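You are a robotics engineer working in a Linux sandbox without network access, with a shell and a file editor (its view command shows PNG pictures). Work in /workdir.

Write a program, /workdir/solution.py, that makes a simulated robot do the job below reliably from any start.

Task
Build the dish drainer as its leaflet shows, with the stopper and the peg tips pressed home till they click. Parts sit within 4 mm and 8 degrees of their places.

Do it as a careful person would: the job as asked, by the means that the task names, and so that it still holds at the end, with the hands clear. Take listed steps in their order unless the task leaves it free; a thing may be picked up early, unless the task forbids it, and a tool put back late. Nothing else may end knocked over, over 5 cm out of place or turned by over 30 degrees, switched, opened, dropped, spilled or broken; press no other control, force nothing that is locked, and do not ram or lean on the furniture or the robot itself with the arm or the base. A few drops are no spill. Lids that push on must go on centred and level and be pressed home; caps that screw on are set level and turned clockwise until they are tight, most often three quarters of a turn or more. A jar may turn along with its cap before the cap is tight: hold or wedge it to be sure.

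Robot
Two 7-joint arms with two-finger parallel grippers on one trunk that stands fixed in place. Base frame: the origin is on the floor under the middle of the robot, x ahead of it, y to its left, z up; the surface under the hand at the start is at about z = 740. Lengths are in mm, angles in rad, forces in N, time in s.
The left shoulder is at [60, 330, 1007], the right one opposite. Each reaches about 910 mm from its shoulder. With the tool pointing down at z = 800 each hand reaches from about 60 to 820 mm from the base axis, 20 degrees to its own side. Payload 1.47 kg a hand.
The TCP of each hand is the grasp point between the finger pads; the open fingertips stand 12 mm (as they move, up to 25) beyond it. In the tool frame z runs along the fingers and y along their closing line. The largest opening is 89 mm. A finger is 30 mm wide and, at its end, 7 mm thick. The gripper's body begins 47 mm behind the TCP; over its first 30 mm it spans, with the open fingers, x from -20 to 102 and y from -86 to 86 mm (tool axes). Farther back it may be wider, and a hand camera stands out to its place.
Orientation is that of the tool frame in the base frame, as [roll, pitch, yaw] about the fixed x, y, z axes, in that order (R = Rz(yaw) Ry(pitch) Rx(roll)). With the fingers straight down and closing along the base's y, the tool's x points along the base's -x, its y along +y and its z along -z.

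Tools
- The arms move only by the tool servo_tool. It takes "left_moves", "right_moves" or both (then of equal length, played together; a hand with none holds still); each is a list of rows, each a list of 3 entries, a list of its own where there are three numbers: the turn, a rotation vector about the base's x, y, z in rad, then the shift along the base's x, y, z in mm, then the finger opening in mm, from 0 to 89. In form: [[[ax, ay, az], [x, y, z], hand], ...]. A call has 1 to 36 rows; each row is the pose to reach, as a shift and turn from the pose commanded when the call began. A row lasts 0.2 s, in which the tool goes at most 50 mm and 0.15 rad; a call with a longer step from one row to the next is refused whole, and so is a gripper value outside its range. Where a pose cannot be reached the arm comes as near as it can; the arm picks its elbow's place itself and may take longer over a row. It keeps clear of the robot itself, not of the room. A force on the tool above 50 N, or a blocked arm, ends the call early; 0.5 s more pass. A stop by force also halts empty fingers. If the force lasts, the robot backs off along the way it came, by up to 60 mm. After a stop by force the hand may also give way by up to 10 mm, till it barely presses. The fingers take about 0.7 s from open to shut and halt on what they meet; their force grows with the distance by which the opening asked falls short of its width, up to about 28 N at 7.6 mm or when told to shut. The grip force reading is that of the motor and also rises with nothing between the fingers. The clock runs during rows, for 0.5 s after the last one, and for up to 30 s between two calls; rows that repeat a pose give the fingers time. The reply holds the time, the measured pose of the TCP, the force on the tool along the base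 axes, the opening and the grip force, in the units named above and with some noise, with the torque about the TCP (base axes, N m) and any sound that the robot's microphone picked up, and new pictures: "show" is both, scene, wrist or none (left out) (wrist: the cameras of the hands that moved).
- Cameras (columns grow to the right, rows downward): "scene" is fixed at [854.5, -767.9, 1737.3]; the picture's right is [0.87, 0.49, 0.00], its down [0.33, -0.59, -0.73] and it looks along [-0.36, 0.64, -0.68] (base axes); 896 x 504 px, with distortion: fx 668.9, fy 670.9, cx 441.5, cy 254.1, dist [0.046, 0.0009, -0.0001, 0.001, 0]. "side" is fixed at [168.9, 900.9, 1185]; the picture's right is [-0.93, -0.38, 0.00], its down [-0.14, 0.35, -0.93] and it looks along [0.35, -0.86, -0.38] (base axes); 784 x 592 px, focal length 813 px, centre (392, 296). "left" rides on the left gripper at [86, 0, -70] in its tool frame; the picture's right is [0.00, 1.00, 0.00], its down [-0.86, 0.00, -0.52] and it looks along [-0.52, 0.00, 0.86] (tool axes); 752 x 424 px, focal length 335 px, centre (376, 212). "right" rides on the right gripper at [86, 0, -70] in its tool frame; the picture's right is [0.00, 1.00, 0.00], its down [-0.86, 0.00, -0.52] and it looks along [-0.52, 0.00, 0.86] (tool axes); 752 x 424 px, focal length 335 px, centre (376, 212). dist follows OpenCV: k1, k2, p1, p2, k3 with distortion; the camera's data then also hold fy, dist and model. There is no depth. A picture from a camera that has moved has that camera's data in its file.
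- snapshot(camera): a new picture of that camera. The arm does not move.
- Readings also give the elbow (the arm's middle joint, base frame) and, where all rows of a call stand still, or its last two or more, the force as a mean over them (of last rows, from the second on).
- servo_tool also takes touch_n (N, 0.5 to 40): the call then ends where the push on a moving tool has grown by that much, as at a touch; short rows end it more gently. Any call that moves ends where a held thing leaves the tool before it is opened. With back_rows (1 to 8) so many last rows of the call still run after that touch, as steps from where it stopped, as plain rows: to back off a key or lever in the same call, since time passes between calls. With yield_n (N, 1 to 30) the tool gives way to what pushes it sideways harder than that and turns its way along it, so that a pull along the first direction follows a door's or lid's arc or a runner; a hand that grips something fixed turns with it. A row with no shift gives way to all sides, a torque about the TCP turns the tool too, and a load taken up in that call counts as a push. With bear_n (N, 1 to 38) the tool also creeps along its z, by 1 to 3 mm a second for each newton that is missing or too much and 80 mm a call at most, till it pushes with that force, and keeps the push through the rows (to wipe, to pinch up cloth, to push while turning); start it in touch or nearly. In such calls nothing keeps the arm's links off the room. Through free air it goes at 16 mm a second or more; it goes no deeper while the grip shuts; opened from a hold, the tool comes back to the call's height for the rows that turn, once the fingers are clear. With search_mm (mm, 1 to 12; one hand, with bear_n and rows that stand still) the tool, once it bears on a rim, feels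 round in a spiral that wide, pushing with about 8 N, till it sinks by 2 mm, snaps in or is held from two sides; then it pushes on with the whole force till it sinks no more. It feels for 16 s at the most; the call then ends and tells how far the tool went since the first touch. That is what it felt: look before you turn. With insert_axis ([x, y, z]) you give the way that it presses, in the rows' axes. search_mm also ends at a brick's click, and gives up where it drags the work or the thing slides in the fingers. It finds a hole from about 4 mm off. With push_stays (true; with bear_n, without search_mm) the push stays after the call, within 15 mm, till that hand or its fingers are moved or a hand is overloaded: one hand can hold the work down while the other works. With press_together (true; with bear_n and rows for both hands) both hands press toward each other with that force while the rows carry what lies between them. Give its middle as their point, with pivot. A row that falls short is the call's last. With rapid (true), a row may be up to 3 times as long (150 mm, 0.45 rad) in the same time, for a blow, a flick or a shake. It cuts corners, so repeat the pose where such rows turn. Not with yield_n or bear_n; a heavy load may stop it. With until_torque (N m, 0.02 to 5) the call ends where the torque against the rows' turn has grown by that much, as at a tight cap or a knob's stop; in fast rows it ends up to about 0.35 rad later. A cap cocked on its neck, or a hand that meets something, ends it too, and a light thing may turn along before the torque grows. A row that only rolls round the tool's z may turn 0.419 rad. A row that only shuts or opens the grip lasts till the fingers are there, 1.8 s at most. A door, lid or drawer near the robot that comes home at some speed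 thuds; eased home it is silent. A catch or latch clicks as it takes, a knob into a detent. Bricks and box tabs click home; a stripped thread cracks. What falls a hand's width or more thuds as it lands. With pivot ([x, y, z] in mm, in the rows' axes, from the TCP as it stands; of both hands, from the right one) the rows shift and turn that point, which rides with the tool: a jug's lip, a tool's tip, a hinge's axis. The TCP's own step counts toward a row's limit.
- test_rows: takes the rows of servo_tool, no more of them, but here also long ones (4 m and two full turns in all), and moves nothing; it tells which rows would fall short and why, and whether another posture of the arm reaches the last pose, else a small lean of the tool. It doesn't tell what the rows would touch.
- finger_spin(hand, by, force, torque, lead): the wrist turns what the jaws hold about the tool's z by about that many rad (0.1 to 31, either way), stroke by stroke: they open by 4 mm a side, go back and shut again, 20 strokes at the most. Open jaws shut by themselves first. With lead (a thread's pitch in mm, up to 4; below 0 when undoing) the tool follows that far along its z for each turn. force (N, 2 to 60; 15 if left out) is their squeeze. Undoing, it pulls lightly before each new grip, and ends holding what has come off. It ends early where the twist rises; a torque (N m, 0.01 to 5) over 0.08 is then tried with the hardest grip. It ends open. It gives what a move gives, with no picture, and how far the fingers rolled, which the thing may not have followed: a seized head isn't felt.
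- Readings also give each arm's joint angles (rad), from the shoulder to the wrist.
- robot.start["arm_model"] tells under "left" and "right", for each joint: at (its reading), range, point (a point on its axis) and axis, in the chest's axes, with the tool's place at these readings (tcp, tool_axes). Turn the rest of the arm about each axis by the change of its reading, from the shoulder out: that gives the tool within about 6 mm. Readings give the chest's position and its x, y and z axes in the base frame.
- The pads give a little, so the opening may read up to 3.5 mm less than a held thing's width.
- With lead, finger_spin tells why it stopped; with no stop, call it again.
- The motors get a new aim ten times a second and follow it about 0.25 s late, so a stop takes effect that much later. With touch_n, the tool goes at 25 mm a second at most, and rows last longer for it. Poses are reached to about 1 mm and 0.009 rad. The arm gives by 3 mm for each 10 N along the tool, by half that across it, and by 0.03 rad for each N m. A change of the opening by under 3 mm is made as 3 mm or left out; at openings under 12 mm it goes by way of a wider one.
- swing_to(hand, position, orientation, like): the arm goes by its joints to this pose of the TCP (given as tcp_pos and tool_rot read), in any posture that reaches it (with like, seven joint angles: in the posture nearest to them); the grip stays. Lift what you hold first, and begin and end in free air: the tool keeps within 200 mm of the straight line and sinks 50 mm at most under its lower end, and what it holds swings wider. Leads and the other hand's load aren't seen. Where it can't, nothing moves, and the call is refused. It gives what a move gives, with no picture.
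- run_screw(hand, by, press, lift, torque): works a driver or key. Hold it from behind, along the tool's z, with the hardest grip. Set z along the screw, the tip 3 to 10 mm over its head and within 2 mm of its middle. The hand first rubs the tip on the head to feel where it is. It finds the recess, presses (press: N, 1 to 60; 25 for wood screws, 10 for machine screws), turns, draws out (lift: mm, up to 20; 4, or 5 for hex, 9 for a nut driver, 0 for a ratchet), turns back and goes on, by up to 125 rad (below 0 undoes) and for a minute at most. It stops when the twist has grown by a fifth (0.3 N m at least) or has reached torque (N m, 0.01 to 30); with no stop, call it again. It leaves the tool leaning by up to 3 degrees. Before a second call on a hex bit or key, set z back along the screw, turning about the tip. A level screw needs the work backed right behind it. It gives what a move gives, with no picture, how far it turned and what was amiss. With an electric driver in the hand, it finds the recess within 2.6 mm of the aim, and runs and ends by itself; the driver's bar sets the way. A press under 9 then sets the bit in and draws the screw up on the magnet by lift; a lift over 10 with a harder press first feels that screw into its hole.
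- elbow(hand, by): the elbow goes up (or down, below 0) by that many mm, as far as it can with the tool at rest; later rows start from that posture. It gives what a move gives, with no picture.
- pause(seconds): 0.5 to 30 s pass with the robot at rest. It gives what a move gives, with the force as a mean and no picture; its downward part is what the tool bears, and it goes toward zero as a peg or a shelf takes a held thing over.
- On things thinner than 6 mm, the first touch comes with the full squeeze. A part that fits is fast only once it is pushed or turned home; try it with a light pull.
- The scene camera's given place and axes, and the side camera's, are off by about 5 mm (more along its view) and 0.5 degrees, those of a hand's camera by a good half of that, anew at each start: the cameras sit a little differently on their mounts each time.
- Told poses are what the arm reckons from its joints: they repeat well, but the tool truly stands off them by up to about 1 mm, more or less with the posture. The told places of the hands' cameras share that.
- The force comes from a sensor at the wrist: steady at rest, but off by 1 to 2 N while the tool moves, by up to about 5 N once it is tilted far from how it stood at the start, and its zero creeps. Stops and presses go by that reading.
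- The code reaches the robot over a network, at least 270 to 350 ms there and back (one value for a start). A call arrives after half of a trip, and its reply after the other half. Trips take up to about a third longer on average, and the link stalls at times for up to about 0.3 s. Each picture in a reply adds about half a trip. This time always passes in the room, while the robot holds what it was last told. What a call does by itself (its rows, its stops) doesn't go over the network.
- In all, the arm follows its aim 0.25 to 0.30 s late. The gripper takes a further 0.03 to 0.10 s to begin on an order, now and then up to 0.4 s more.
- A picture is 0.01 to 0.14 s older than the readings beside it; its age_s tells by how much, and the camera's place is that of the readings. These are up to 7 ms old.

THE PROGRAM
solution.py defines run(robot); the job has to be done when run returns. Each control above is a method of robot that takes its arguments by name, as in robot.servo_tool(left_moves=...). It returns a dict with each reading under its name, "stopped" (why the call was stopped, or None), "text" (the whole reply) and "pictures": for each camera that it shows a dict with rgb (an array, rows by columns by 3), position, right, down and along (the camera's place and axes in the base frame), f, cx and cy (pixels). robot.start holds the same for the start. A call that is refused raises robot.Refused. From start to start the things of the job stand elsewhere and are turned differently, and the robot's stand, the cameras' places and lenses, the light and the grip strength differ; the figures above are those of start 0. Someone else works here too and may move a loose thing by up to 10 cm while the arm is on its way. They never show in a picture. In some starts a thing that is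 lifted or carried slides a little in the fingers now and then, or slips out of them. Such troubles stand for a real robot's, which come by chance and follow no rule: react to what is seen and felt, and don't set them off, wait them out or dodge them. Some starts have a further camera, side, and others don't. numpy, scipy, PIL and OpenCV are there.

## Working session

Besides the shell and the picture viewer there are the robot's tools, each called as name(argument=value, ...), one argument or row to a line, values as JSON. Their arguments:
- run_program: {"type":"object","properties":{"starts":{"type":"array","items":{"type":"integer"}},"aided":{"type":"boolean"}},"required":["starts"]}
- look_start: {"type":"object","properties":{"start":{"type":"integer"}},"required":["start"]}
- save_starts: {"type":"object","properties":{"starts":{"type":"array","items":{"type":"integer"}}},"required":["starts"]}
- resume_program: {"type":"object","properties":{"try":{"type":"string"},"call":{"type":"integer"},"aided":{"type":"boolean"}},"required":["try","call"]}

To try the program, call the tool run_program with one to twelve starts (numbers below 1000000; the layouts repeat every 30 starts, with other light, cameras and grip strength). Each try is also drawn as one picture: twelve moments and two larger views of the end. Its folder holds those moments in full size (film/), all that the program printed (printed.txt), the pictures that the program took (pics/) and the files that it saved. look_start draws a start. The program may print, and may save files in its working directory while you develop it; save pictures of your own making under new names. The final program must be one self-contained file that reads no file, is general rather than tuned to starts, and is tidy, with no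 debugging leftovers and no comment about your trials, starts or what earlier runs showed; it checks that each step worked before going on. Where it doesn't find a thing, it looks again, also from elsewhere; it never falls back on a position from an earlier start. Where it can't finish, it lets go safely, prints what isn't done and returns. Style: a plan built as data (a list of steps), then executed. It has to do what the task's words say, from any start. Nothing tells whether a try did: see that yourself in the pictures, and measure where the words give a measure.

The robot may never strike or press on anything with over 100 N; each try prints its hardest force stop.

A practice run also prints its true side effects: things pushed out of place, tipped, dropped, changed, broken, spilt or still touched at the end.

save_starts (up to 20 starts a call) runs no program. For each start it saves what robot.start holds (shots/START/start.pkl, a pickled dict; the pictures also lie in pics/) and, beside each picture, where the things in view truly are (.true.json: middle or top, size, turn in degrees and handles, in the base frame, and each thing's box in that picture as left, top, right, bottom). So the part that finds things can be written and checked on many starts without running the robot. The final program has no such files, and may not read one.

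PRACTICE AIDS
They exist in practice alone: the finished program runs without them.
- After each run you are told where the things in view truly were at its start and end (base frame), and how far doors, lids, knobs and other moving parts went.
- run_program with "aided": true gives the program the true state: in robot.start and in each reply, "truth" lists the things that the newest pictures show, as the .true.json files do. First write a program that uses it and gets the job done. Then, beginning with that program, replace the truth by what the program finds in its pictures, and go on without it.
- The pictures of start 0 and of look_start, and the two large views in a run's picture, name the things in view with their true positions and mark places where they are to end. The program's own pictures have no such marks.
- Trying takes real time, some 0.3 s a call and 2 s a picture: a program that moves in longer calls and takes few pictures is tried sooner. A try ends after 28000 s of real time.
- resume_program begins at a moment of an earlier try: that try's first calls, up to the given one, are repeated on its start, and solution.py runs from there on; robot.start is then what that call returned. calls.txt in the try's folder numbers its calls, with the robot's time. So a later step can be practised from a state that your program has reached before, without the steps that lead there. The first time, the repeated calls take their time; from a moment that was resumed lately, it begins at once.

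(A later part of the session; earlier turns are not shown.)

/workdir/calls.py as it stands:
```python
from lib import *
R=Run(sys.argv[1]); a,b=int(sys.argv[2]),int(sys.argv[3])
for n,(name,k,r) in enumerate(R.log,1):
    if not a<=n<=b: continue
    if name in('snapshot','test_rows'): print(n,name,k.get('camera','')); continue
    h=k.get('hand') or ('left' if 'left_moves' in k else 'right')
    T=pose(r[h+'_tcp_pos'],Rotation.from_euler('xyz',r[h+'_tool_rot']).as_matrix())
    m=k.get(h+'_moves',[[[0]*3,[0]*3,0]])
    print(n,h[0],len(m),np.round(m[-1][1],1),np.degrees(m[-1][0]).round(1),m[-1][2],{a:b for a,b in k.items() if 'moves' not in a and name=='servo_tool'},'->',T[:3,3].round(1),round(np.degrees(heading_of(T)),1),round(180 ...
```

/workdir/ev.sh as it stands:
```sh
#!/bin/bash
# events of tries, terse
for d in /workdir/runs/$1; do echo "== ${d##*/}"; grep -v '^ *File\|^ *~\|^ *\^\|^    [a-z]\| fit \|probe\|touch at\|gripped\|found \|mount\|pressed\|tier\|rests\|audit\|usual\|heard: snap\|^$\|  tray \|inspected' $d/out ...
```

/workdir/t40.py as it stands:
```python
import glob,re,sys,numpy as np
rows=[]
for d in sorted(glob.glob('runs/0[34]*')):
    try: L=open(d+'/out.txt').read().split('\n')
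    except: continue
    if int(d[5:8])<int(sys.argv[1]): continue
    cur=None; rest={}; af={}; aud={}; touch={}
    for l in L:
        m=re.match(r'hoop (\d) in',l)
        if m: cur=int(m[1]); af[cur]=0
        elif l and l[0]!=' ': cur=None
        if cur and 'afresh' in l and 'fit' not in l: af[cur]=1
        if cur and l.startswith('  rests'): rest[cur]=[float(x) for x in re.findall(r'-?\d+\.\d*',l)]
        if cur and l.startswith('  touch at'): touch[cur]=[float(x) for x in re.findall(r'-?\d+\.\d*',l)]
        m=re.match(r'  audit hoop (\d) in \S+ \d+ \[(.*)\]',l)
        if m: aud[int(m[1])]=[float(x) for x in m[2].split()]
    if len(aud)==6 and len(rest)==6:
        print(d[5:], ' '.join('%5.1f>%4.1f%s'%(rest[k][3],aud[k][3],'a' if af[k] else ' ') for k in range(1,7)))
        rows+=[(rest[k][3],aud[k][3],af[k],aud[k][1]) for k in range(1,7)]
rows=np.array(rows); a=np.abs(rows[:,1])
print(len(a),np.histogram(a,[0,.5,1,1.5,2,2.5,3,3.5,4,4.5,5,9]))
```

```bash
cd /workdir && ./ev.sh '050*' 110 2500; python3 t40.py 50 2>&1 | tail -8; echo; sed -n '/^tip 1/,$p' runs/050_start113/out.txt | cut -c1-170 | head -90
```

```text
== 050_start113
stopper|ra1|ra2|ho1| af|ho2| straighten 2.1| straighten 2.4|ho3| af| straighten 1.8|ho4|ho5|ho6|cutlery holder|di1| af|di2|pe1|pe2|pe3|ti1| #521  the held thing left the tool| TROUBLE the left hand was stopped| #523 heard: thud, thud| TROUBLE the tip is nowhere to be seen.|ti1| af|ti2|ti3| TROUBLE there is no tip that can be taken.| TROUBLE the tip is nowhere to be seen.|ti3| TROUBLE there is no tip that can be taken.| TROUBLE the tip is nowhere to be seen.|Not done: tip 3|cpu 443.2 calls 1112|

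== 050_start84
stopper|ra1|ra2| af|ho1|ho2|ho3| af|ho4|ho5|ho6|cutlery holder|di1| af|di2|pe1|pe2|pe3|ti1|ti2|ti3|The dish drainer is built.|cpu 125.6 calls 599|

== 050_start85
stopper| af|ra1|ra2|ho1|ho2| af|ho3|ho4| #257  the held thing left the tool| TROUBLE the left hand was stopped| FOUND hoop [670.9 291.2 764.6 -36.4 112.3] None|ho4| straighten 2.4| straighten 2.6|ho5|ho6| pick left ODD [-54.4 16.9 16. 24.6 90. ] 9.4 48 pass| odd [-0.8 -0.8 0.2 -0.2 0. -0.4] 0.95 165|cutlery holder|di1| af|di2| #503  the held thing left the tool| #503 heard: thud| TROUBLE the right hand was stopped| FOUND divider [ 603.3 -177.5 741.8 90.5 90. ] None|di2| pick left ODD [ 0. 24.9 33.9 90. 75. ] 9.7 0 pass| odd [ 0.1 -0.3 0.9 0.1 0.5 0.1] 0.96 223| #598 TEST left hand  joint 1, 5 at its end | #607 TEST left hand  joint 1, 5 at its end | #608 TEST left hand  joint 1, 5 at its end | #609 TEST left hand  joint 1, 5 at its end | #618 TEST left hand  joint 1, 5 at its end | #619 TEST left hand  joint 1, 5 at its end | #624 TEST left hand  joint 1, 5 at its end | TROUBLE the left hand cannot get home.| #632 heard: thud| #638 TEST left hand  joint 1, 5 at its end | FOUND divider [445.7 -18. 741.3 -4.8 90. ] None|di2| pick left ODD [ 0. 21.9 56. -180. 90. ] 7.3 -95 pass| odd [-0.2 -0.4 0.6 -0.1 0.2 -0.1] 0.97 220|pe1|pe2|pe3|ti1|ti2| #863  the held thing left the tool| TROUBLE the left hand was stopped| #865 heard: thud| FOUND tip [ 454.6 23.8 750.5 -149.5 0. ] None|ti2|ti3| af| af|The dish drainer is built.|cpu 240.3 calls 1020|

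== 050_start86
stopper|ra1|ra2| af|ho1|ho2|ho3|ho4|ho5| straighten 2.3|ho6|cutlery holder| af|di1|di2|pe1|pe2|pe3|ti1|ti2|ti3|The dish drainer is built.|cpu 136.7 calls 584|

== 050_start87
stopper|ra1|ra2| af|ho1| af|ho2|ho3|ho4|ho5| af|ho6|cutlery holder| #357  the held thing left the tool| TROUBLE the right hand was stopped| FOUND holder [ 537.4 -133.1 804.5 179.7 0. ] None|cutlery holder|di1| af|di2|pe1|pe2|pe3|ti1|ti2|ti3|The dish drainer is built.|cpu 203.6 calls 685|

== 050_start88
stopper|ra1|ra2|ho1| straighten 2.2|ho2|ho3|ho4|ho5|ho6|cutlery holder| af|di1|di2|pe1|pe2|pe3|ti1|ti2|ti3|The dish drainer is built.|cpu 110.9 calls 565|

Traceback (most recent call last):
  File "/workdir/t40.py", line 20, in <module>
    rows=np.array(rows); a=np.abs(rows[:,1])
                                  ~~~~^^^^^
IndexError: too many indices for array: array is 1-dimensional, but 2 were indexed

tip 1 on its peg
  pick left usual [ -1.7   0.   30.2   0.  170. ] 0.9 -15 
    #514 fit tip       [481.3 245.8 740.  -15.    0. ] d=[ 0.1 -0.4 -0. ] [0. 0. 0.] sup 0.94 e 0.92 n 42 confirm<approach
    #517 fit tip       [481.2 245.7 739.8 -15.    0. ] d=[-0.1 -0.2 -0.1] [ 0.  0. -0.] sup 0.76 e 0.82 n 65 confirm<pick
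  gripped 14.7 [0.4 0.1 0. ]
      #521 STOP: stopped in row 2 (left hand): the held thing left the tool; the commanded pose is now the measured one
  TROUBLE the left hand was stopped on its way.
      #523 heard: thud, thud
  tray [652.4 164.  741.  -89.7   0. ] 0.73 2683
   tier 1 [595.6  19.1 750.2 134.5 112.3] 0.03 12
   tier 12 [595.6  19.1 750.2 134.5 112.3] 0.03 12
   tier 12 [595.6  19.1 750.2 134.5 112.3] 0.03 12
   tier 12 [595.6  19.1 750.2 134.5 112.3] 0.03 12
   tier 12 [595.6  19.1 750.2 134.5 112.3] 0.03 12
   tier 8 [577.2 -45.  750.3  -0.    2. ] 0.03 49
   tier 16 [584.9 -50.6 752.9  26.3  66.3] 0.09 31
   tier 16 [584.9 -50.6 752.9  26.3  66.3] 0.09 31
   tier 16 [584.9 -50.6 752.9  26.3  66.3] 0.09 31
   tier 16 [584.9 -50.6 752.9  26.3  66.3] 0.09 31
   tier 5 [481.1 245.8 796.7 -15.2   0.1] 0.0 0
   tier 16 [481.1 245.8 796.7 -15.2   0.1] 0.0 0
   tier 16 [481.1 245.8 796.7 -15.2   0.1] 0.0 0
   tier 16 [481.1 245.8 796.7 -15.2   0.1] 0.0 0
   tier 16 [481.1 245.8 796.7 -15.2   0.1] 0.0 0
   tier 0 [481.1 245.8 796.7 -15.2   0.1] 0.0 0
   tier 13 [481.1 245.8 796.7 -15.2   0.1] 0.0 0
   tier 12 [481.1 245.8 796.7 -15.2   0.1] 0.0 0
   tier 12 [481.1 245.8 796.7 -15.2   0.1] 0.0 0
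   tier 12 [481.1 245.8 796.7 -15.2   0.1] 0.0 0
   tier 9 [481.3 246.2 796.9 -15.2   2.5] 0.01 9
   tier 16 [ 690.2   47.5  749.7 -109.1  160.4] 0.26 24
   tier 16 [ 690.2   47.5  749.7 -109.1  160.4] 0.26 24
   tier 16 [ 690.2   47.5  749.7 -109.1  160.4] 0.26 24
   tier 16 [ 690.2   47.5  749.7 -109.1  160.4] 0.26 24
   tier 6 [481.1 245.8 796.7 -15.2   0.1] 0.0 0
   tier 8 [481.1 245.8 796.7 -15.2   0.1] 0.0 0
   tier 16 [481.1 245.8 796.7 -15.2   0.1] 0.0 0
   tier 16 [481.1 245.8 796.7 -15.2   0.1] 0.0 0
   tier 16 [481.1 245.8 796.7 -15.2   0.1] 0.0 0
   tier 3 [482.6 248.6 795.5 -15.2   5.3] 0.12 33
   tier 10 [482.6 248.6 795.5 -15.2   5.3] 0.12 33
   tier 11 [482.6 248.6 795.5 -15.2   5.3] 0.12 33
   tier 12 [482.6 248.6 795.5 -15.2   5.3] 0.12 33
   tier 12 [482.6 248.6 795.5 -15.2   5.3] 0.12 33
  TROUBLE the tip is nowhere to be seen.
tip 1 on its peg
  pick left usual [ -1.7   0.   30.2   0.  170. ] 2.7 -60 
    #685 fit tip       [ 494.  -238.9  739.9  -60.     0. ] d=[ 0.1 -0.4 -0.1] [ 0.  0. -0.] sup 0.89 e 0.93 n 42 confirm<approach
    #688 fit tip       [ 493.8 -238.7  739.8  -60.     0. ] d=[-0.3 -0.1 -0.1] [-0.  0. -0.] sup 0.85 e 0.90 n 66 confirm<pick
  gripped 14.7 [ 0.1 -0.4 -0.1]
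    #696 fit tray      [652.4 163.3 740.3 -89.8   0. ] d=[1.  0.7 0.5] [-0.  0.  0.] sup 0.72 e 0.83 n 745 fit_tray<follow_tray<measure
    #696 fit peg       [724.8  89.4 745.2 -89.8   0.3] d=[-0.4  0.   0. ] [ 0.1 -0.2 -0. ] sup 0.91 e 0.96 n 42 measure<line_up
    #696 fit tip       [708.   94.3 884.9 -14.8   0.4] d=[-1.8  0.   0.8] [0.  0.5 0. ] sup 0.47 e 0.56 n 30 <genexpr><fit_held<measure
    #696 fit tip       [708.   94.  884.9 -14.8   0.4] d=[-1.8 -0.3  0.7] [-0.   0.6 -0. ] sup 0.48 e 0.56 n 30 <genexpr><fit_held<measure
    #698 fit tip       [708.9  93.8 907.8 -14.8   0.2] d=[-0.4 -0.3  0.1] [-0.   0.3  0. ] sup 0.36 e 0.43 n 30 measure_afresh<put<handle
    #698 fit tip       [708.5  94.  907.  -14.8   0.4] d=[-0.8 -0.2  2.4] [-0.   0.6  0. ] sup 0.37 e 0.46 n 30 measure_afresh<put<handle
    #698 fit tip       [708.2  94.4 906.3 -14.8   0.7] d=[-1.2  0.1  4.7] [0.  0.8 0. ] sup 0.40 e 0.49 n 29 measure_afresh<put<handle
    #698 fit tip       [707.8  94.7 905.5 -14.8   1. ] d=[-1.7  0.2  6.9] [0.  1.1 0. ] sup 0.38 e 0.47 n 30 measure_afresh<put<handle
    #698 fit tip       [709.4  94.  895.8 -14.8   0.2] d=[-0.  -0.   0.1] [-0.  0. -0.] sup 0.05 e 0.04 n 30 measure_afresh<put<handle
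    #698 fit tip       [709.3  94.  892.8 -14.8   0.2] d=[-0.1  0.   0.1] [0. 0. 0.] sup 0.06 e 0.07 n 29 measure_afresh<put<handle
    #698 fit tip       [709.5  94.  889.4 -14.8   0.2] d=[ 0.1  0.1 -0.3] [ 0. -0.  0.] sup 0.07 e 0.07 n 28 measure_afresh<put<handle
    #698 fit tip       [709.2  94.1 887.4 -14.8   0.1] d=[-0.2  0.   0.7] [0.  0.1 0. ] sup 0.07 e 0.07 n 28 measure_afresh<put<handle
    #698 fit tip       [709.2  94.  884.4 -14.8   0.1] d=[-0.2 -0.   0.7] [-0.   0.1  0. ] sup 0.05 e 0.04 n 30 measure_afresh<put<handle
    #698 fit tip       [709.4  94.1 880.8 -14.8   0.2] d=[-0.   0.1  0.2] [0. 0. 0.] sup 0.07 e 0.04 n 31 measure_afresh<put<handle
  afresh 0 [-0.5 -0.1 -1.8  0.  -0.8 -0. ] 0.4 0.49
    #698 fit tip       [708.   94.5 906.2 -14.8   0.8] d=[-0.2 -0.  -0.1] [-0.   0.1  0. ] sup 0.42 e 0.51 n 29 <genexpr><fit_held<measure_afresh
    #698 fit tip       [708.   94.4 906.2 -14.8   0.8] d=[-0.2 -0.  -0.1] [-0.   0.1  0. ] sup 0.41 e 0.50 n 29 <genexpr><fit_held<measure_afresh
    #702 fit tray      [652.2 163.8 740.5 -89.9   0. ] d=[-0.5 -0.2  0.3] [ 0.  -0.  -0.1] sup 0.74 e 0.88 n 635 fit_tray<follow_tray<measure
    #702 fit peg       [724.5  89.8 745.5 -89.9   0.1] d=[ 0.1  0.  -0. ] [ 0.   0.2 -0. ] sup 0.95 e 0.98 n 40 measure<line_up
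    #702 fit tip       [710.4  93.7 885.2 -14.9   0.3] d=[-0.2 -0.  -0.3] [-0.   0.2  0. ] sup 0.52 e 0.62 n 29 <genexpr><fit_held<measure
    #702 fit tip       [710.3  93.5 885.3 -14.9   0.3] d=[-0.3 -0.3 -0.3] [-0.   0.2  0. ] sup 0.55 e 0.63 n 29 <genexpr><fit_held<measure
    #704 fit tray      [652.3 164.2 740.4 -89.9   0. ] d=[-0.4  0.1 -0.1] [-0.  -0.   0.1] sup 0.67 e 0.75 n 654 fit_tray<follow_tray<measure
    #704 fit peg       [724.6  90.  745.4 -89.9   0.1] d=[ 0.3 -0.  -0. ] [-0.   0.2  0. ] sup 0.97 e 0.96 n 38 measure<line_up
    #704 fit tip       [724.9  89.8 863.9 -14.8   0.5] d=[-0.  -0.   0.2] [-0. -0. -0.] sup 0.74 e 0.83 n 40 <genexpr><fit_held<measure
    #704 fit tip       [724.9  89.8 863.9 -14.8   0.5] d=[-0.  -0.   0.2] [-0. -0. -0.] sup 0.73 e 0.83 n 40 <genexpr><fit_held<measure
  probe True -4.9 [ 0.2 -0.4  0. ] [-0.2  0.3]
  touch at 1.1 [-0.1 -0.1  1.8] [1.1 0.8]
      #708 heard: snap
  pressed to -1.8 [ 0.   0.7 28.1]             snap
    #712 fit tip       [724.3  90.3 848.5 -89.9   0.1] d=[-0.5 -0.3  1.2] [-0.1 -0.  -0. ] sup 0.95 e 0.96 n 50 stand_back<let_go
  rests [-0.3 -0.1  1.2] [-0.1  0.1  0. ] 0.95
tip 2 on its peg
  pick left usual [  0.   0.  28.   0. 180.] 0.6 -75 
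    #717 fit tip       [579.6 -50.2 740.  -75.    0. ] d=[-0.  -0.2 -0.1] [-0.  0. -0.] sup 0.85 e 0.92 n 45 confirm<approach
    #720 fit tip       [579.7 -50.  739.9 -75.    0. ] d=[-0.2  0.1 -0.1] [ 0.  0. -0.] sup 0.67 e 0.85 n 70 confirm<pick
  gripped 14.7 [ 0.1 -0.1  0.2]
    #729 fit tray      [652.3 163.3 740.3 -89.8   0. ] d=[ 0.9 -0.  -0.1] [-0.  0.  0.] sup 0.66 e 0.83 n 555 fit_tray<follow_tray<measure
    #729 fit peg       [652.6  90.2 745.2 -89.8   0.1] d=[-0.1  0.1 -0. ] [-0.1  0.2 -0. ] sup 0.96 e 0.98 n 56 measure<line_up
    #729 fit tip       [636.8  91.8 885.2  -0.    0.2] d=[-0.5  0.  -0. ] [ 0.   0.2 -0. ] sup 0.52 e 0.66 n 29 <genexpr><fit_held<measure
    #729 fit tip       [636.8  91.9 885.2  -0.    0.2] d=[-0.5  0.1 -0. ] [ 0.   0.2 -0. ] sup 0.52 e 0.64 n 28 <genexpr><fit_held<measure
```

```bash
cd /workdir && sed -n 295,366p src/70_job.py
```

```text
                attempts[0].push(handling.way)
            elif handling.rest is not None:
                attempts[0].pick()
                attempts[0].berth = handling.rest
            else:
                attempts[0].pick()
                while attempts[-1].turn is None:
                    attempts.append(attempts[-1].offer(last=len(attempts) > 1))
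                    attempts[-1].pick(giver=attempts[-2])
                attempts[-1].put()
                attempts[-1].let_go()
                self.placed[step] = thing
        except (Trouble, self.robot.Refused) as trouble:
            print(f"  Setback: {trouble}.")
        for attempt in attempts[::-1]:
            with suppress(Trouble, self.robot.Refused):
                attempt.leave()

    def carry_out(self, step):
        """Have goes at a step till it is done, and look for the part anew after each that fails."""
        idle = 0
        for _ in range(10):
            if step in self.placed or idle > 2 or any(under not in self.placed for under in step.on):
                return
            print(step.words)
            self.model_tray()
            thing, handling = self.choose(step)
            idle = 0 if handling else idle + 1
            if handling:
                self.handle(step, thing, handling)
            else:
                print(f"  Setback: there is no {step.kind.name} that can be taken.")
            if step not in self.placed:
                self.check_tray()
                if not self.search(thing) and not handling:
                    return

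    def audit(self):
        """Look at all that has been placed once more."""
        views = self.check_tray()
        for step, thing in list(self.placed.items()):
            seen = self.room.refresh(thing, views, doubt(0.5, 0.7, 1, 0.5))
            print("  audit", step.words[:9], round(seen.support, 2), seen.count, (untwist(inverse(self.goal(step)) @ thing.T) * (1, 1, 1, 57.3, 57.3, 57.3)).round(1))  #D
            if seen.disproves(step.kind, 2) or not self.is_home(step, thing, 2):
                del self.placed[step]
                self.search(thing)


NUDGES = sorted(product(1.3 * np.arange(-3, 4), 1.3 * np.arange(-2, 3), 1.6 * np.arange(-2, 3)),
                key=lambda n: n[0] ** 2 + 1.5 * n[1] ** 2 + 0.5 * n[2] ** 2)[:15]
ROUND_NUDGES = [(0, 0, 0), *circle(1.2, 0, n=6), *circle(2.3, 0, n=8)]
SETTLING = np.array([0.8, 0.5, 0.8, 0.1 * DEG, 0.7 * DEG, 0.1 * DEG])


class Attempt:
    """One hand's go at a part: it takes it, and puts it at its place or passes it on."""

    def __init__(self, job, step, thing, handling):
        self.job, self.room, self.step, self.thing, self.kind = job, job.room, step, thing, thing.kind
        self.hand, self.grasp, self.turn = handling.hand, handling.grasp, handling.place
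        self.lift, self.least_ends = self.kind.lift(self.grasp), 0.45 if self.kind.small else 0.6
        self.held = self.seen_as = inverse(self.grasp.tool)
        self.at_part, self.taken_at, self.berth = False, None, None
        thing.T = thing.T @ handling.pick
        self.upright = self.grasp.usual and handling.meeting is None
        print("  pick", self.hand.name, 'usual' if self.grasp.usual else 'PUSH %s' % handling.way.round() if handling.way is not None else 'RELAY%s %s' % (' rough' * self.grasp.rough, xyy(handling.rest)) if handling.rest is not None else 'ODD', xyy(self.grasp.tool), round(handling.cost, 1), round(math.degrees(heading_of(self.on_part()))), 'pass' if self.turn is None else '')  #D

    def on_part(self, back=0.0):
        """The tool's pose for the grasp, drawn back by so much."""
        T = self.thing.T
        if not self.upright:
            return T @ self.grasp.backed(back)
```

```bash
cd /workdir && python3 calls.py 050_start113 517 526 | cut -c1-260; cat src/40_hand.py
```

```text
517 snapshot left
518 l 4 [-0.1 -0.1 -0.2] [ 0. -0.  0.] 6.0 {} -> [479.6 246.6 770.5] -15.1 10.1 op 14.7 F [0.4, 0.1, 0.0] M [-0.04, 0.06, 0.0]  
519 l 9 [ 0.  0. 34.] [-0. -0.  0.] 6.0 {'touch_n': 15} -> [479.3 246.5 804.7] -15.1 10.1 op 14.7 F [0.5, 0.2, -0.3] M [-0.04, 0.06, -0.01]  
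520 test_rows 
521 l 2 [ 0.   0.  12.1] [0. 0. 0.] 6.0 {} -> [479.6 246.5 816.6] -15.1 10.1 op 6.0 F [0.6, 0.0, -0.2] M [-0.02, 0.08, 0.0]  stopped in row 2 (
522 l 4 [0. 0. 0.] [0. 0. 0.] 6.0 {} -> [479.5 246.5 816.6] -15.1 10.1 op 6.0 F [0.6, -0.1, 0.0] M [0.01, 0.08, 0.0]  
523 l 4 [0. 0. 0.] [0. 0. 0.] 32.0 {} -> [479.5 246.5 816.6] -15.1 10.1 op 32.0 F [0.5, -0.1, -0.1] M [0.0, 0.07, 0.0] thud, thud 
524 l 3 [ 0.  0. 34.] [0. 0. 0.] 32.0 {} -> [478.9 246.1 850.5] -15.1 10.1 op 32.0 F [0.4, 0.0, -0.2] M [-0.02, 0.05, 0.0]  
525 test_rows 
526 l 6 [  0.    0.  126.5] [0. 0. 0.] 89.0 {} -> [479.9 246.2 977.3] -15.1 10.0 op 88.8 F [0.1, 0.2, -0.2] M [-0.05, 0.01, 0.0]  
# ---------------------------------------------------------------- the hands

class Trouble(Exception):
    """Something did not go as planned."""


class Stuck(Trouble):
    """An arm cannot go on from where it is."""


def heading_of(tool):
    """The way a tool's camera side faces, from its closing line."""
    return math.atan2(tool[0, 1], -tool[1, 1])


def raised(T, by):
    return shift(z=by) @ T


class Hand:
    """An arm with its gripper and camera. T is the measured pose of its tool, aim the commanded one.

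    errors holds the calibration: the camera's twist on its mount, then the offset of each joint.
    The tool truly stands off its told pose by bias.
    """

    def __init__(self, robot, name, side):
        self.robot, self.name, self.side = robot, name, side
        start = robot.start
        self.chest = pose(start["chest position"], np.transpose(start["chest axes"]))
        self.model = start["arm_model"][name]
        self.shoulder = apply(self.chest, self.model["point"][0])
        self.heard, self.other, self.errors = "", None, np.zeros(len(ARM_DOUBT))
        self.read(start)
        self.aim, self.asked = self.T, min(self.opening, 89.0)
        camera = start["pictures"][name]
        axes = Rotation.from_matrix(np.array([camera["right"], camera["down"], camera["along"]]).T)
        self.mount = inverse(self.T) @ pose(camera["position"], axes.as_matrix())
        self.home = upright(*self.shoulder + (250, 215 * side, 10), 40 * DEG * side) @ FINGERS_DOWN

    def read(self, reply):
        def reading(name):
            return np.array(reply[f"{self.name}_{name}"], float)

        self.opening, self.force = float(reading("opening")), reading("ft_force")
        self.elbow, self.joints = reading("elbow"), reading("joint angles")
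        self.told = pose(reading("tcp_pos"), Rotation.from_euler("xyz", reading("tool_rot")).as_matrix())
        self.bias = twist(self.sway(self.told) @ self.errors[6:])
        self.T = self.told @ self.bias
        forearm = self.wrist(self.T) - self.elbow
        self.wound = np.abs(self.joints[[0, 2, 4]]).max() > 1.45 or self.joints[5] < 0
        rough = math.atan2(forearm[1], forearm[0]) + self.side * self.joints[6]
        self.heading = rough + wrap(heading_of(self.T) - rough)
        self.heard += " " + str(reply.get("heard", ""))

    def sway(self, frame):
        """How a small turn of each joint twists a frame that rides on the tool: 6 x 7."""
        link, columns = inverse(frame) @ self.chest, []
        for at, point, axis, angle in zip(*(np.array(self.model[key]) for key in ("at", "point", "axis")), self.joints):
            way = link[:3, :3] @ axis
            columns.append(np.r_[np.cross(apply(link, point), way), way])
            link = link @ shift(*point) @ turn(*axis * (angle - at)) @ shift(*-point)
        return np.transpose(columns)

    def boxes(self):
        return ([box.moved(self.T) for box in finger_boxes(self.opening) + body_boxes(self.opening)]
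                + [Box.along(self.wrist(self.T), self.elbow, 55)])

    @staticmethod
    def wrist(tool):
        return apply(tool, (0, 0, -247))

    def facing(self, point):
        x, y, _ = point - self.shoulder
        return math.atan2(y, x)

    def bearing(self, tool):
        return self.facing(self.wrist(tool))

    def spin(self, tool):
        """How far the wrist is wound from its middle."""
        return wrap(heading_of(tool) - self.bearing(tool))

    def reach(self, tool):
        """How far the arm is from being stretched, and from being folded up."""
        x, y, z = apply(inverse(tool), self.shoulder) + (0, 0, 247)
        span = math.hypot(math.hypot(x, y) - 76, z)
        return 644 - span, span - 235

    def within_reach(self, tool):
        """The nearest pose at the same height that the arm reaches with ease."""
        for _ in range(60):
            far, near = self.reach(tool)
            if min(far, near) > 8:
                break
            tool = shift(*unit((tool[:3, 3] - self.shoulder) * (1, 1, 0)) * math.copysign(5, far - near)) @ tool
        return tool

    def leg(self, start, heading, end):
        """The pose as a function of the share of the way, and the turn in all. The wrist never winds past its end."""
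        swing = wrap(heading_of(end) - heading)
        if abs(swing) > 0.3:
            swing = self.bearing(end) + self.spin(end) - heading
        lean = rotvec(inverse(start) @ turn(z=-swing) @ end)

        def at(share):
            rotation = (turn(z=share * swing) @ start @ turn(*share * lean))[:3, :3]
            return pose(start[:3, 3] + share * (end[:3, 3] - start[:3, 3]), rotation)

        return at, swing, abs(swing) + norm(lean)

    def poses(self, waypoints, step, start=None):
        """Poses along the waypoints, at most step apart: a list for each leg."""
        here, heading = (self.aim, self.heading) if start is None else (start, self.bearing(start) + self.spin(start))
        legs = []
        for there in waypoints:
            at, swing, angle = self.leg(here, heading, there)
            n = 1 + int((norm(there[:3, 3] - here[:3, 3]) + 110 * angle) / step)
            legs.append([at((k + 1) / n) for k in range(n)])
            here, heading = there, heading + swing
        return legs

    def rows(self, poses):
        start, *poses = [self.aim, *poses] @ inverse(self.bias)
        return [[rotvec(T @ inverse(start)).tolist(), (T[:3, 3] - start[:3, 3]).tolist(), self.asked] for T in poses]

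    def can_follow(self, waypoints):
        poses = sum(self.poses(waypoints, 200), [])
        rows, last = self.rows(poses), np.zeros(3)
        for row in rows:
            axis = unit(np.array(row[0]))
            last = row[0] + axis * 2 * math.pi * round((last - row[0]) @ axis / (2 * math.pi))
            row[0] = last.tolist()
        return "fall short" not in self.robot.test_rows(**{f"{self.name}_moves": rows[:36]})["text"]

    def play(self, poses, **options):
        """One call of the servo. Tells whether it ran to its end."""
        end = poses[-1] @ inverse(self.bias)
        reply = self.robot.servo_tool(**{f"{self.name}_moves": self.rows(poses)}, **options)
        self.read(reply)
        off = untwist(inverse(end) @ self.told)
        if reply["stopped"] or "bear_n" in options or norm(off[:3]) > 3 or norm(off[3:]) > 0.03:
            self.aim = self.T
        else:
            self.aim = end @ twist(0.2 * off * (norm(self.force) < 3)) @ self.bias
        return not reply["stopped"]

    def is_at(self, target, slack=1):
        off = untwist(inverse(target) @ self.T)
        return norm(off[:3]) < 4 * slack and norm(off[3:]) < 0.04 * min(slack, 2)

    def move(self, target, step=45.0):
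        """Go straight to a pose through free air, easing in and out."""
        for _ in range(2):
            at, _, angle = self.leg(self.aim, self.heading, target)
            distance = norm(target[:3, 3] - self.aim[:3, 3])
            calls = 1 + int(max(angle / 2.8, distance / (21 * step)))
            n = 1 + int(1.5 * max(distance / step, angle / 0.14) / calls)
            shares = np.minimum(np.arange(1, n + 2) / n, 1)
            for k in range(calls):
                if not self.play([at((k + s * s * (3 - 2 * s)) / calls) for s in shares]):
                    raise Trouble(f"the {self.name} hand was stopped on its way")
                if not self.is_at(at((k + 1) / calls), 4):
                    break
            if self.is_at(target):
                return
        raise Stuck(f"the {self.name} hand fell short of its aim")

    def follow(self, waypoints):
        for waypoint in waypoints:
            self.move(waypoint)

    def feel(self, target, force, step=4.0):
        """Go slowly to a pose. Tells whether it got there without meeting this force."""
        at = self.leg(self.aim, self.heading, target)[0]
        n = min(36, 1 + int(norm(target[:3, 3] - self.aim[:3, 3]) / step))
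        return self.play([at((k + 1) / n) for k in range(n)], touch_n=force)

    def press(self, force):
        """Bear straight down with this force, and ease off again."""
        self.play([self.aim] * 7, bear_n=force, insert_axis=[0, 0, -1])

    def grip(self, opening, at=None):
        self.asked = float(min(max(opening, 0), 89))
        self.play([self.aim if at is None else at] * 4)

    def look(self):
        return View(self, self.robot.snapshot(camera=self.name)["pictures"][self.name])

    def viewpoint(self, target, distance, heading=0.0, tilt=0.0):
        """The tool pose from which the camera looks straight at a point."""
        tool = turn(z=heading) @ turn(y=-tilt) @ FINGERS_DOWN
        return shift(*target - apply(tool @ self.mount, (0, 0, distance))) @ tool

    def unwind(self):
        """At home, take the posture from which the most is in reach."""
        told = self.home @ inverse(self.bias)
        with suppress(self.robot.Refused):
            self.read(self.robot.swing_to(
                hand=self.name, position=told[:3, 3].tolist(), like=[-0.7, -0.3, 0, 2.15, 0, 1.25, 0],
                orientation=Rotation.from_matrix(told[:3, :3]).as_euler("xyz").tolist()))
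            self.aim = told @ self.bias

    def clearance(self, tool, opening, cloud, load=()):
        """The least distance between a cloud of points and the hand, its load and its forearm at this pose."""
        local = apply(inverse(tool), cloud)
        boxes = finger_boxes(opening) + body_boxes(opening) + list(load)
        ahead = max(box.T[2, 3] + norm(box.half) for box in boxes)
        near = local[(np.abs(local[:, :2]) < 160).all(axis=1) & (local[:, 2] < ahead + 30)]
        gap = min([40.0] + [box.distance(near).min() for box in boxes if len(near)])
        wrist = self.wrist(tool)
        high, arm = cloud[cloud[:, 2] > min(wrist[2], self.shoulder[2]) - 110] - wrist, self.shoulder - wrist
        if len(high):
            along = np.clip(high @ arm / (arm @ arm), 0, 1)
            gap = min(gap, np.linalg.norm(high - along[:, None] * arm, axis=1).min() - 65)
        return float(gap)
```

View /workdir/runs/050_start113/film.png

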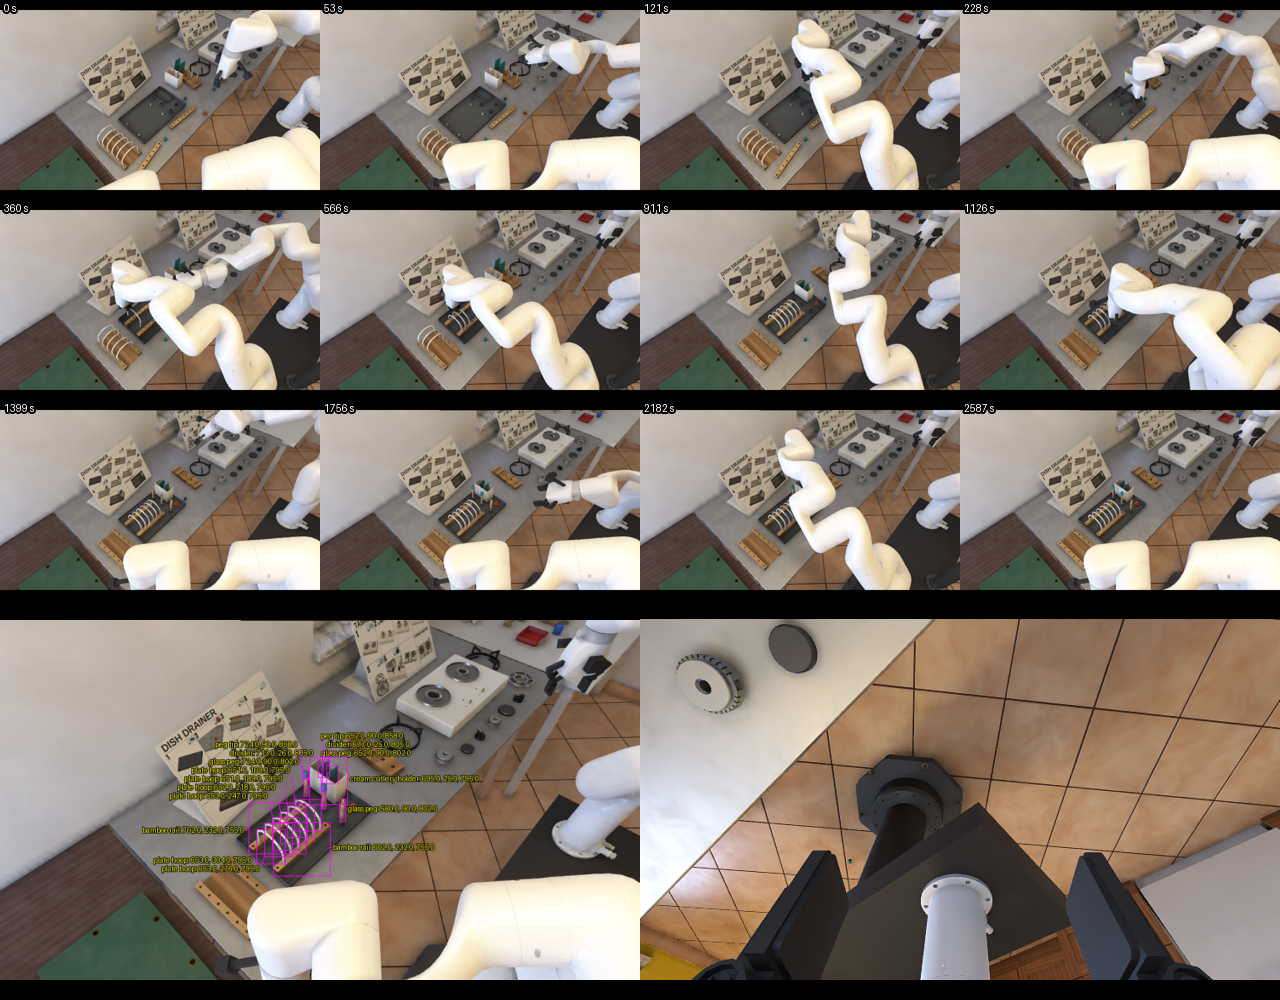

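```bash
cd /workdir && python3 calls.py 050_start85 586 642 | cut -c1-200; grep -n '#598\|#607\|#624\|#638' runs/050_start85/out.txt | cut -c1-420
```

```text
586 r 3 [ -0.3  -0.6 -54.6] [-0.   0.  -0.1] 16 {} -> [431.9 -68.8 962.5] 12.7 41.8 op 15.9 F [0.9, 0.2, -0.7] M [0.04, 0.06, 0.08]  
587 snapshot right
588 r 2 [  2.3  14.9 -21.3] [ 0.3 -0.   0.1] 16 {} -> [433.4 -53.5 941.6] 12.9 41.7 op 15.9 F [1.2, 0.0, -0.8] M [0.07, 0.09, 0.12]  
589 r 9 [  3.3  19.2 -27.9] [ 0. -0. -0.] 16 {'touch_n': 6} -> [437.2 -33.8 913.3] 12.8 41.8 op 16.5 F [1.5, 0.3, -1.0] M [0.06, 0.11, 0.14]  
590 snapshot right
591 r 4 [-0.2  0.3 -0.3] [ 0.3 -0.1  0.1] 0.0 {} -> [437.1 -34.3 912.9] 12.7 42.1 op 3.2 F [1.2, 0.4, -0.7] M [0.05, 0.19, 0.0]  
592 l 4 [0. 0. 0.] [0. 0. 0.] 61.0 {} -> [443.2  33.7 860.2] -84.4 71.6 op 60.3 F [0.1, -0.1, -0.3] M [-0.06, 0.06, -0.06]  
593 l 3 [-8.2 51.5 17.4] [ 0.  0. -0.] 61.0 {} -> [435.5  85.2 876.9] -84.4 71.6 op 60.3 F [0.0, -0.2, -0.1] M [-0.04, 0.05, -0.03]  
594 l 7 [  0.    0.  165.1] [0. 0. 0.] 61.0 {} -> [ 435.    84.9 1042.1] -84.4 71.6 op 60.3 F [0.2, 0.1, -0.2] M [-0.05, 0.06, -0.07]  
595 l 20 [ 17.  231.4   0. ] [27.3 26.4 63.6] 61.0 {} -> [ 452.2  316.8 1042. ] -23.3 35.8 op 60.3 F [-0.3, -0.3, -0.3] M [0.0, -0.06, 0.03]  
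596 l 20 [-142.2  228.5   -0.1] [-10.5  36.   62.9] 61.0 {} -> [ 424.6  365.1 1042.3] -11.6 28.8 op 60.3 F [0.2, -0.6, -0.5] M [0.04, -0.01, 0.03]  
597 l 17 [-114.7  180.    -0.2] [-9.8 28.2 51.1] 61.0 {} -> [ 421.4  373.4 1042.1] -10.0 27.6 op 60.3 F [0.1, -0.1, 0.0] M [-0.01, 0.0, 0.0]  
598 test_rows 
599 test_rows 
600 l 5 [  0. 100.   0.] [0. 0. 0.] 61.0 {} -> [ 421.   473.3 1041.8] -10.0 27.6 op 60.3 F [-0.5, -0.1, -0.3] M [-0.03, -0.1, 0.01]  
601 l 16 [-111.4   71.8   -0. ] [-9.2 26.9 49.5] 61.0 {} -> [ 391.   492.1 1039.9] 2.6 20.3 op 60.3 F [0.0, -0.2, -0.3] M [0.01, -0.02, 0.01]  
602 l 12 [-81.1  53.    2.1] [-7.3 19.3 37. ] 61.0 {} -> [ 382.   497.1 1039.7] 5.4 18.8 op 60.3 F [0.0, -0.1, -0.1] M [-0.01, 0.0, 0.01]  
603 test_rows 
604 l 5 [-70.7  70.7   0. ] [0. 0. 0.] 61.0 {} -> [ 312.5  568.1 1040. ] 5.3 18.5 op 60.3 F [-0.4, 0.0, -0.1] M [-0.03, -0.07, 0.0]  
605 l 11 [ -1.6 -22.7  -0. ] [-6.1 18.  34.1] 61.0 {} -> [ 313.3  568.8 1039.8] 6.2 18.1 op 60.3 F [-0.3, -0.4, -0.1] M [0.03, -0.06, 0.01]  
606 l 11 [ -3.4 -23.7  -0.1] [-5.5 17.5 33.2] 61.0 {} -> [ 314.3  569.  1038.7] 8.9 16.9 op 60.3 F [-0.2, -0.3, -0.1] M [0.01, -0.04, 0.02]  
607 test_rows 
608 test_rows 
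609 test_rows 
610 test_rows 
611 l 5 [ 70.7 -70.7   0. ] [0. 0. 0.] 61.0 {} -> [ 385.2  497.3 1039.4] 8.8 16.9 op 60.3 F [-0.3, -0.2, -0.2] M [0.01, -0.06, 0.01]  
612 l 10 [-75.1  47.   -0. ] [-5.2 16.2 30.6] 61.0 {} -> [ 382.9  499.8 1039.3] 9.9 16.1 op 60.3 F [-0.3, -0.2, -0.2] M [0.0, -0.07, 0.01]  
613 l 10 [-73.   45.3  -0.5] [-5.1 15.4 29.6] 61.0 {} -> [ 379.3  502.1 1038.7] 10.9 15.3 op 60.3 F [0.1, -0.3, 0.0] M [0.02, 0.01, 0.01]  
614 test_rows 
615 l 5 [-70.7  70.7   0. ] [0. 0. 0.] 61.0 {} -> [ 308.7  573.1 1038.3] 10.9 15.4 op 60.3 F [0.0, -0.2, -0.1] M [0.01, -0.01, 0.01]  
616 l 10 [  1.3 -27.7  -0. ] [-4.3 14.8 28.6] 61.0 {} -> [ 309.   569.5 1038.6] 14.4 13.3 op 60.3 F [0.2, -0.1, -0.1] M [-0.02, 0.03, 0.0]  
617 l 9 [  0.9 -24.4  -0. ] [-3.  13.1 25.1] 61.0 {} -> [ 308.2  565.1 1037.1] 18.2 11.8 op 60.3 F [-0.1, -0.2, -0.1] M [0.01, -0.02, 0.01]  
618 test_rows 
619 test_rows 
620 test_rows 
621 l 5 [ 70.7 -70.7   0. ] [0. 0. 0.] 61.0 {} -> [ 378.8  494.3 1036.9] 18.3 11.6 op 60.3 F [0.0, -0.4, -0.2] M [0.04, -0.01, 0.01]  
622 l 8 [-68.9  50.7  -0. ] [-1.6 11.7 21.3] 61.0 {} -> [ 369.   500.3 1036.2] 21.2 10.4 op 60.3 F [0.0, -0.3, -0.3] M [0.02, 0.0, 0.01]  
623 l 7 [-59.1  44.8   0.8] [-1.1 10.3 18.4] 61.0 {} -> [ 363.   502.7 1036.4] 22.5 9.9 op 60.3 F [-0.1, -0.2, -0.6] M [0.02, -0.04, 0.01]  
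624 test_rows 
625 test_rows 
626 l 5 [-70.7  70.7   0. ] [0. 0. 0.] 61.0 {} -> [ 292.5  573.  1036.9] 22.2 9.7 op 60.3 F [0.0, -0.4, -0.4] M [0.03, -0.01, 0.01]  
627 r 4 [0. 0. 0.] [0. 0. 0.] 0.0 {} -> [437.  -33.9 913. ] 13.1 42.2 op 2.9 F [1.5, 0.4, -0.9] M [0.03, 0.13, 0.13]  
628 r 13 [ 0.   0.  51.8] [0. 0. 0.] 0.0 {'touch_n': 15} -> [436.9 -34.3 964.9] 13.1 42.2 op 2.9 F [0.8, 0.3, -1.2] M [0.06, 0.02, 0.07]  
629 r 32 [   0.     0.  -126.9] [-0.  0.  0.] 0.0 {'touch_n': 4} -> [436.8 -34.1 840.1] 13.1 42.2 op 2.9 F [1.1, 0.6, -0.5] M [0.0, 0.07, 0.08]  stopped in row 32 
630 r 4 [0. 0. 0.] [0. 0. 0.] 16.0 {} -> [436.9 -34.1 840.1] 13.1 42.2 op 15.9 F [1.1, 0.5, -1.1] M [0.03, 0.06, 0.09]  
631 r 2 [0. 0. 4.] [0. 0. 0.] 16.0 {} -> [436.8 -34.1 843.8] 13.1 42.2 op 15.9 F [1.0, 0.3, -1.0] M [0.05, 0.05, 0.08]  
632 r 3 [ -4.7 -28.   40. ] [0. 0. 0.] 16.0 {} -> [432.1 -61.9 884.1] 13.1 42.2 op 15.9 F [1.2, 0.2, -1.1] M [0.08, 0.07, 0.1] thud 
633 r 6 [  0.    0.  132.4] [0. 0. 0.] 16.0 {} -> [ 432.2  -62.4 1017. ] 13.1 42.2 op 15.9 F [0.9, 0.2, -0.7] M [0.04, 0.06, 0.06]  
634 r 19 [-122.6 -482.8    0.2] [-25.9  34.7 -42.6] 16.0 {} -> [ 309.  -545.  1016.7] -39.9 0.3 op 15.9 F [0.3, 0.1, -0.4] M [-0.03, 0.06, 0.01]  
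635 r 1 [0 0 0] [0. 0. 0.] 0 {} -> [ 310.5 -544.7 1016.7] -39.9 0.2 op 15.9 F [-0.1, 0.0, -0.6] M [0.0, -0.01, 0.02]  
636 l 7 [ 17.6 -28.2  -0. ] [-0.4  9.8 17.2] 89.0 {} -> [ 294.4  570.  1036.7] 23.7 8.6 op 88.7 F [-0.1, 0.1, -0.2] M [-0.04, -0.03, 0.0]  
637 l 6 [ 15.5 -24.9  -0.2] [ 0.3  8.5 16. ] 89.0 {} -> [ 295.5  567.1 1036.3] 25.6 8.2 op 88.7 F [-0.2, 0.0, -0.3] M [-0.02, -0.03, 0.0]  
638 test_rows 
639 test_rows 
640 l 5 [ 70.7 -70.7   0. ] [0. 0. 0.] 89.0 {} -> [ 366.7  496.  1036.3] 25.6 8.2 op 88.7 F [-0.1, 0.3, -0.6] M [-0.07, -0.02, -0.01]  
641 l 6 [-56.4  48.8  -0. ] [ 0.8  8.2 14.1] 89.0 {} -> [ 358.1  504.6 1036.1] 27.7 6.8 op 88.7 F [-0.1, -0.2, -0.4] M [0.0, -0.02, 0.01]  
642 l 5 [-48.2  40.5   0.2] [ 0.9  6.7 12.1] 89.0 {} -> [ 310.5  545.  1036.1] 39.8 0.1 op 88.7 F [-0.1, -0.1, -0.6] M [-0.01, -0.01, -0.01]  
624:      #598 TEST left hand would fall short: row 1 (row 1: joint 1, 5 at its end (1 is at the shoulder); short by 38.0 mm and 0.017 rad; another posture of the arm reaches the last pose)
625:      #607 TEST left hand would fall short: row 1 (row 1: joint 1, 5 at its end (1 is at the shoulder); short by 26.0 mm and 0.489 rad; another posture of the arm reaches the last pose)
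630:      #624 TEST left hand would fall short: row 1 (row 1: joint 1, 5 at its end (1 is at the shoulder); short by 67.0 mm and 0.332 rad; another posture of the arm reaches the last pose)
633:      #638 TEST left hand would fall short: row 1 (row 1: joint 1, 5 at its end (1 is at the shoulder); short by 26.0 mm and 0.244 rad; another posture of the arm reaches the last pose)
```

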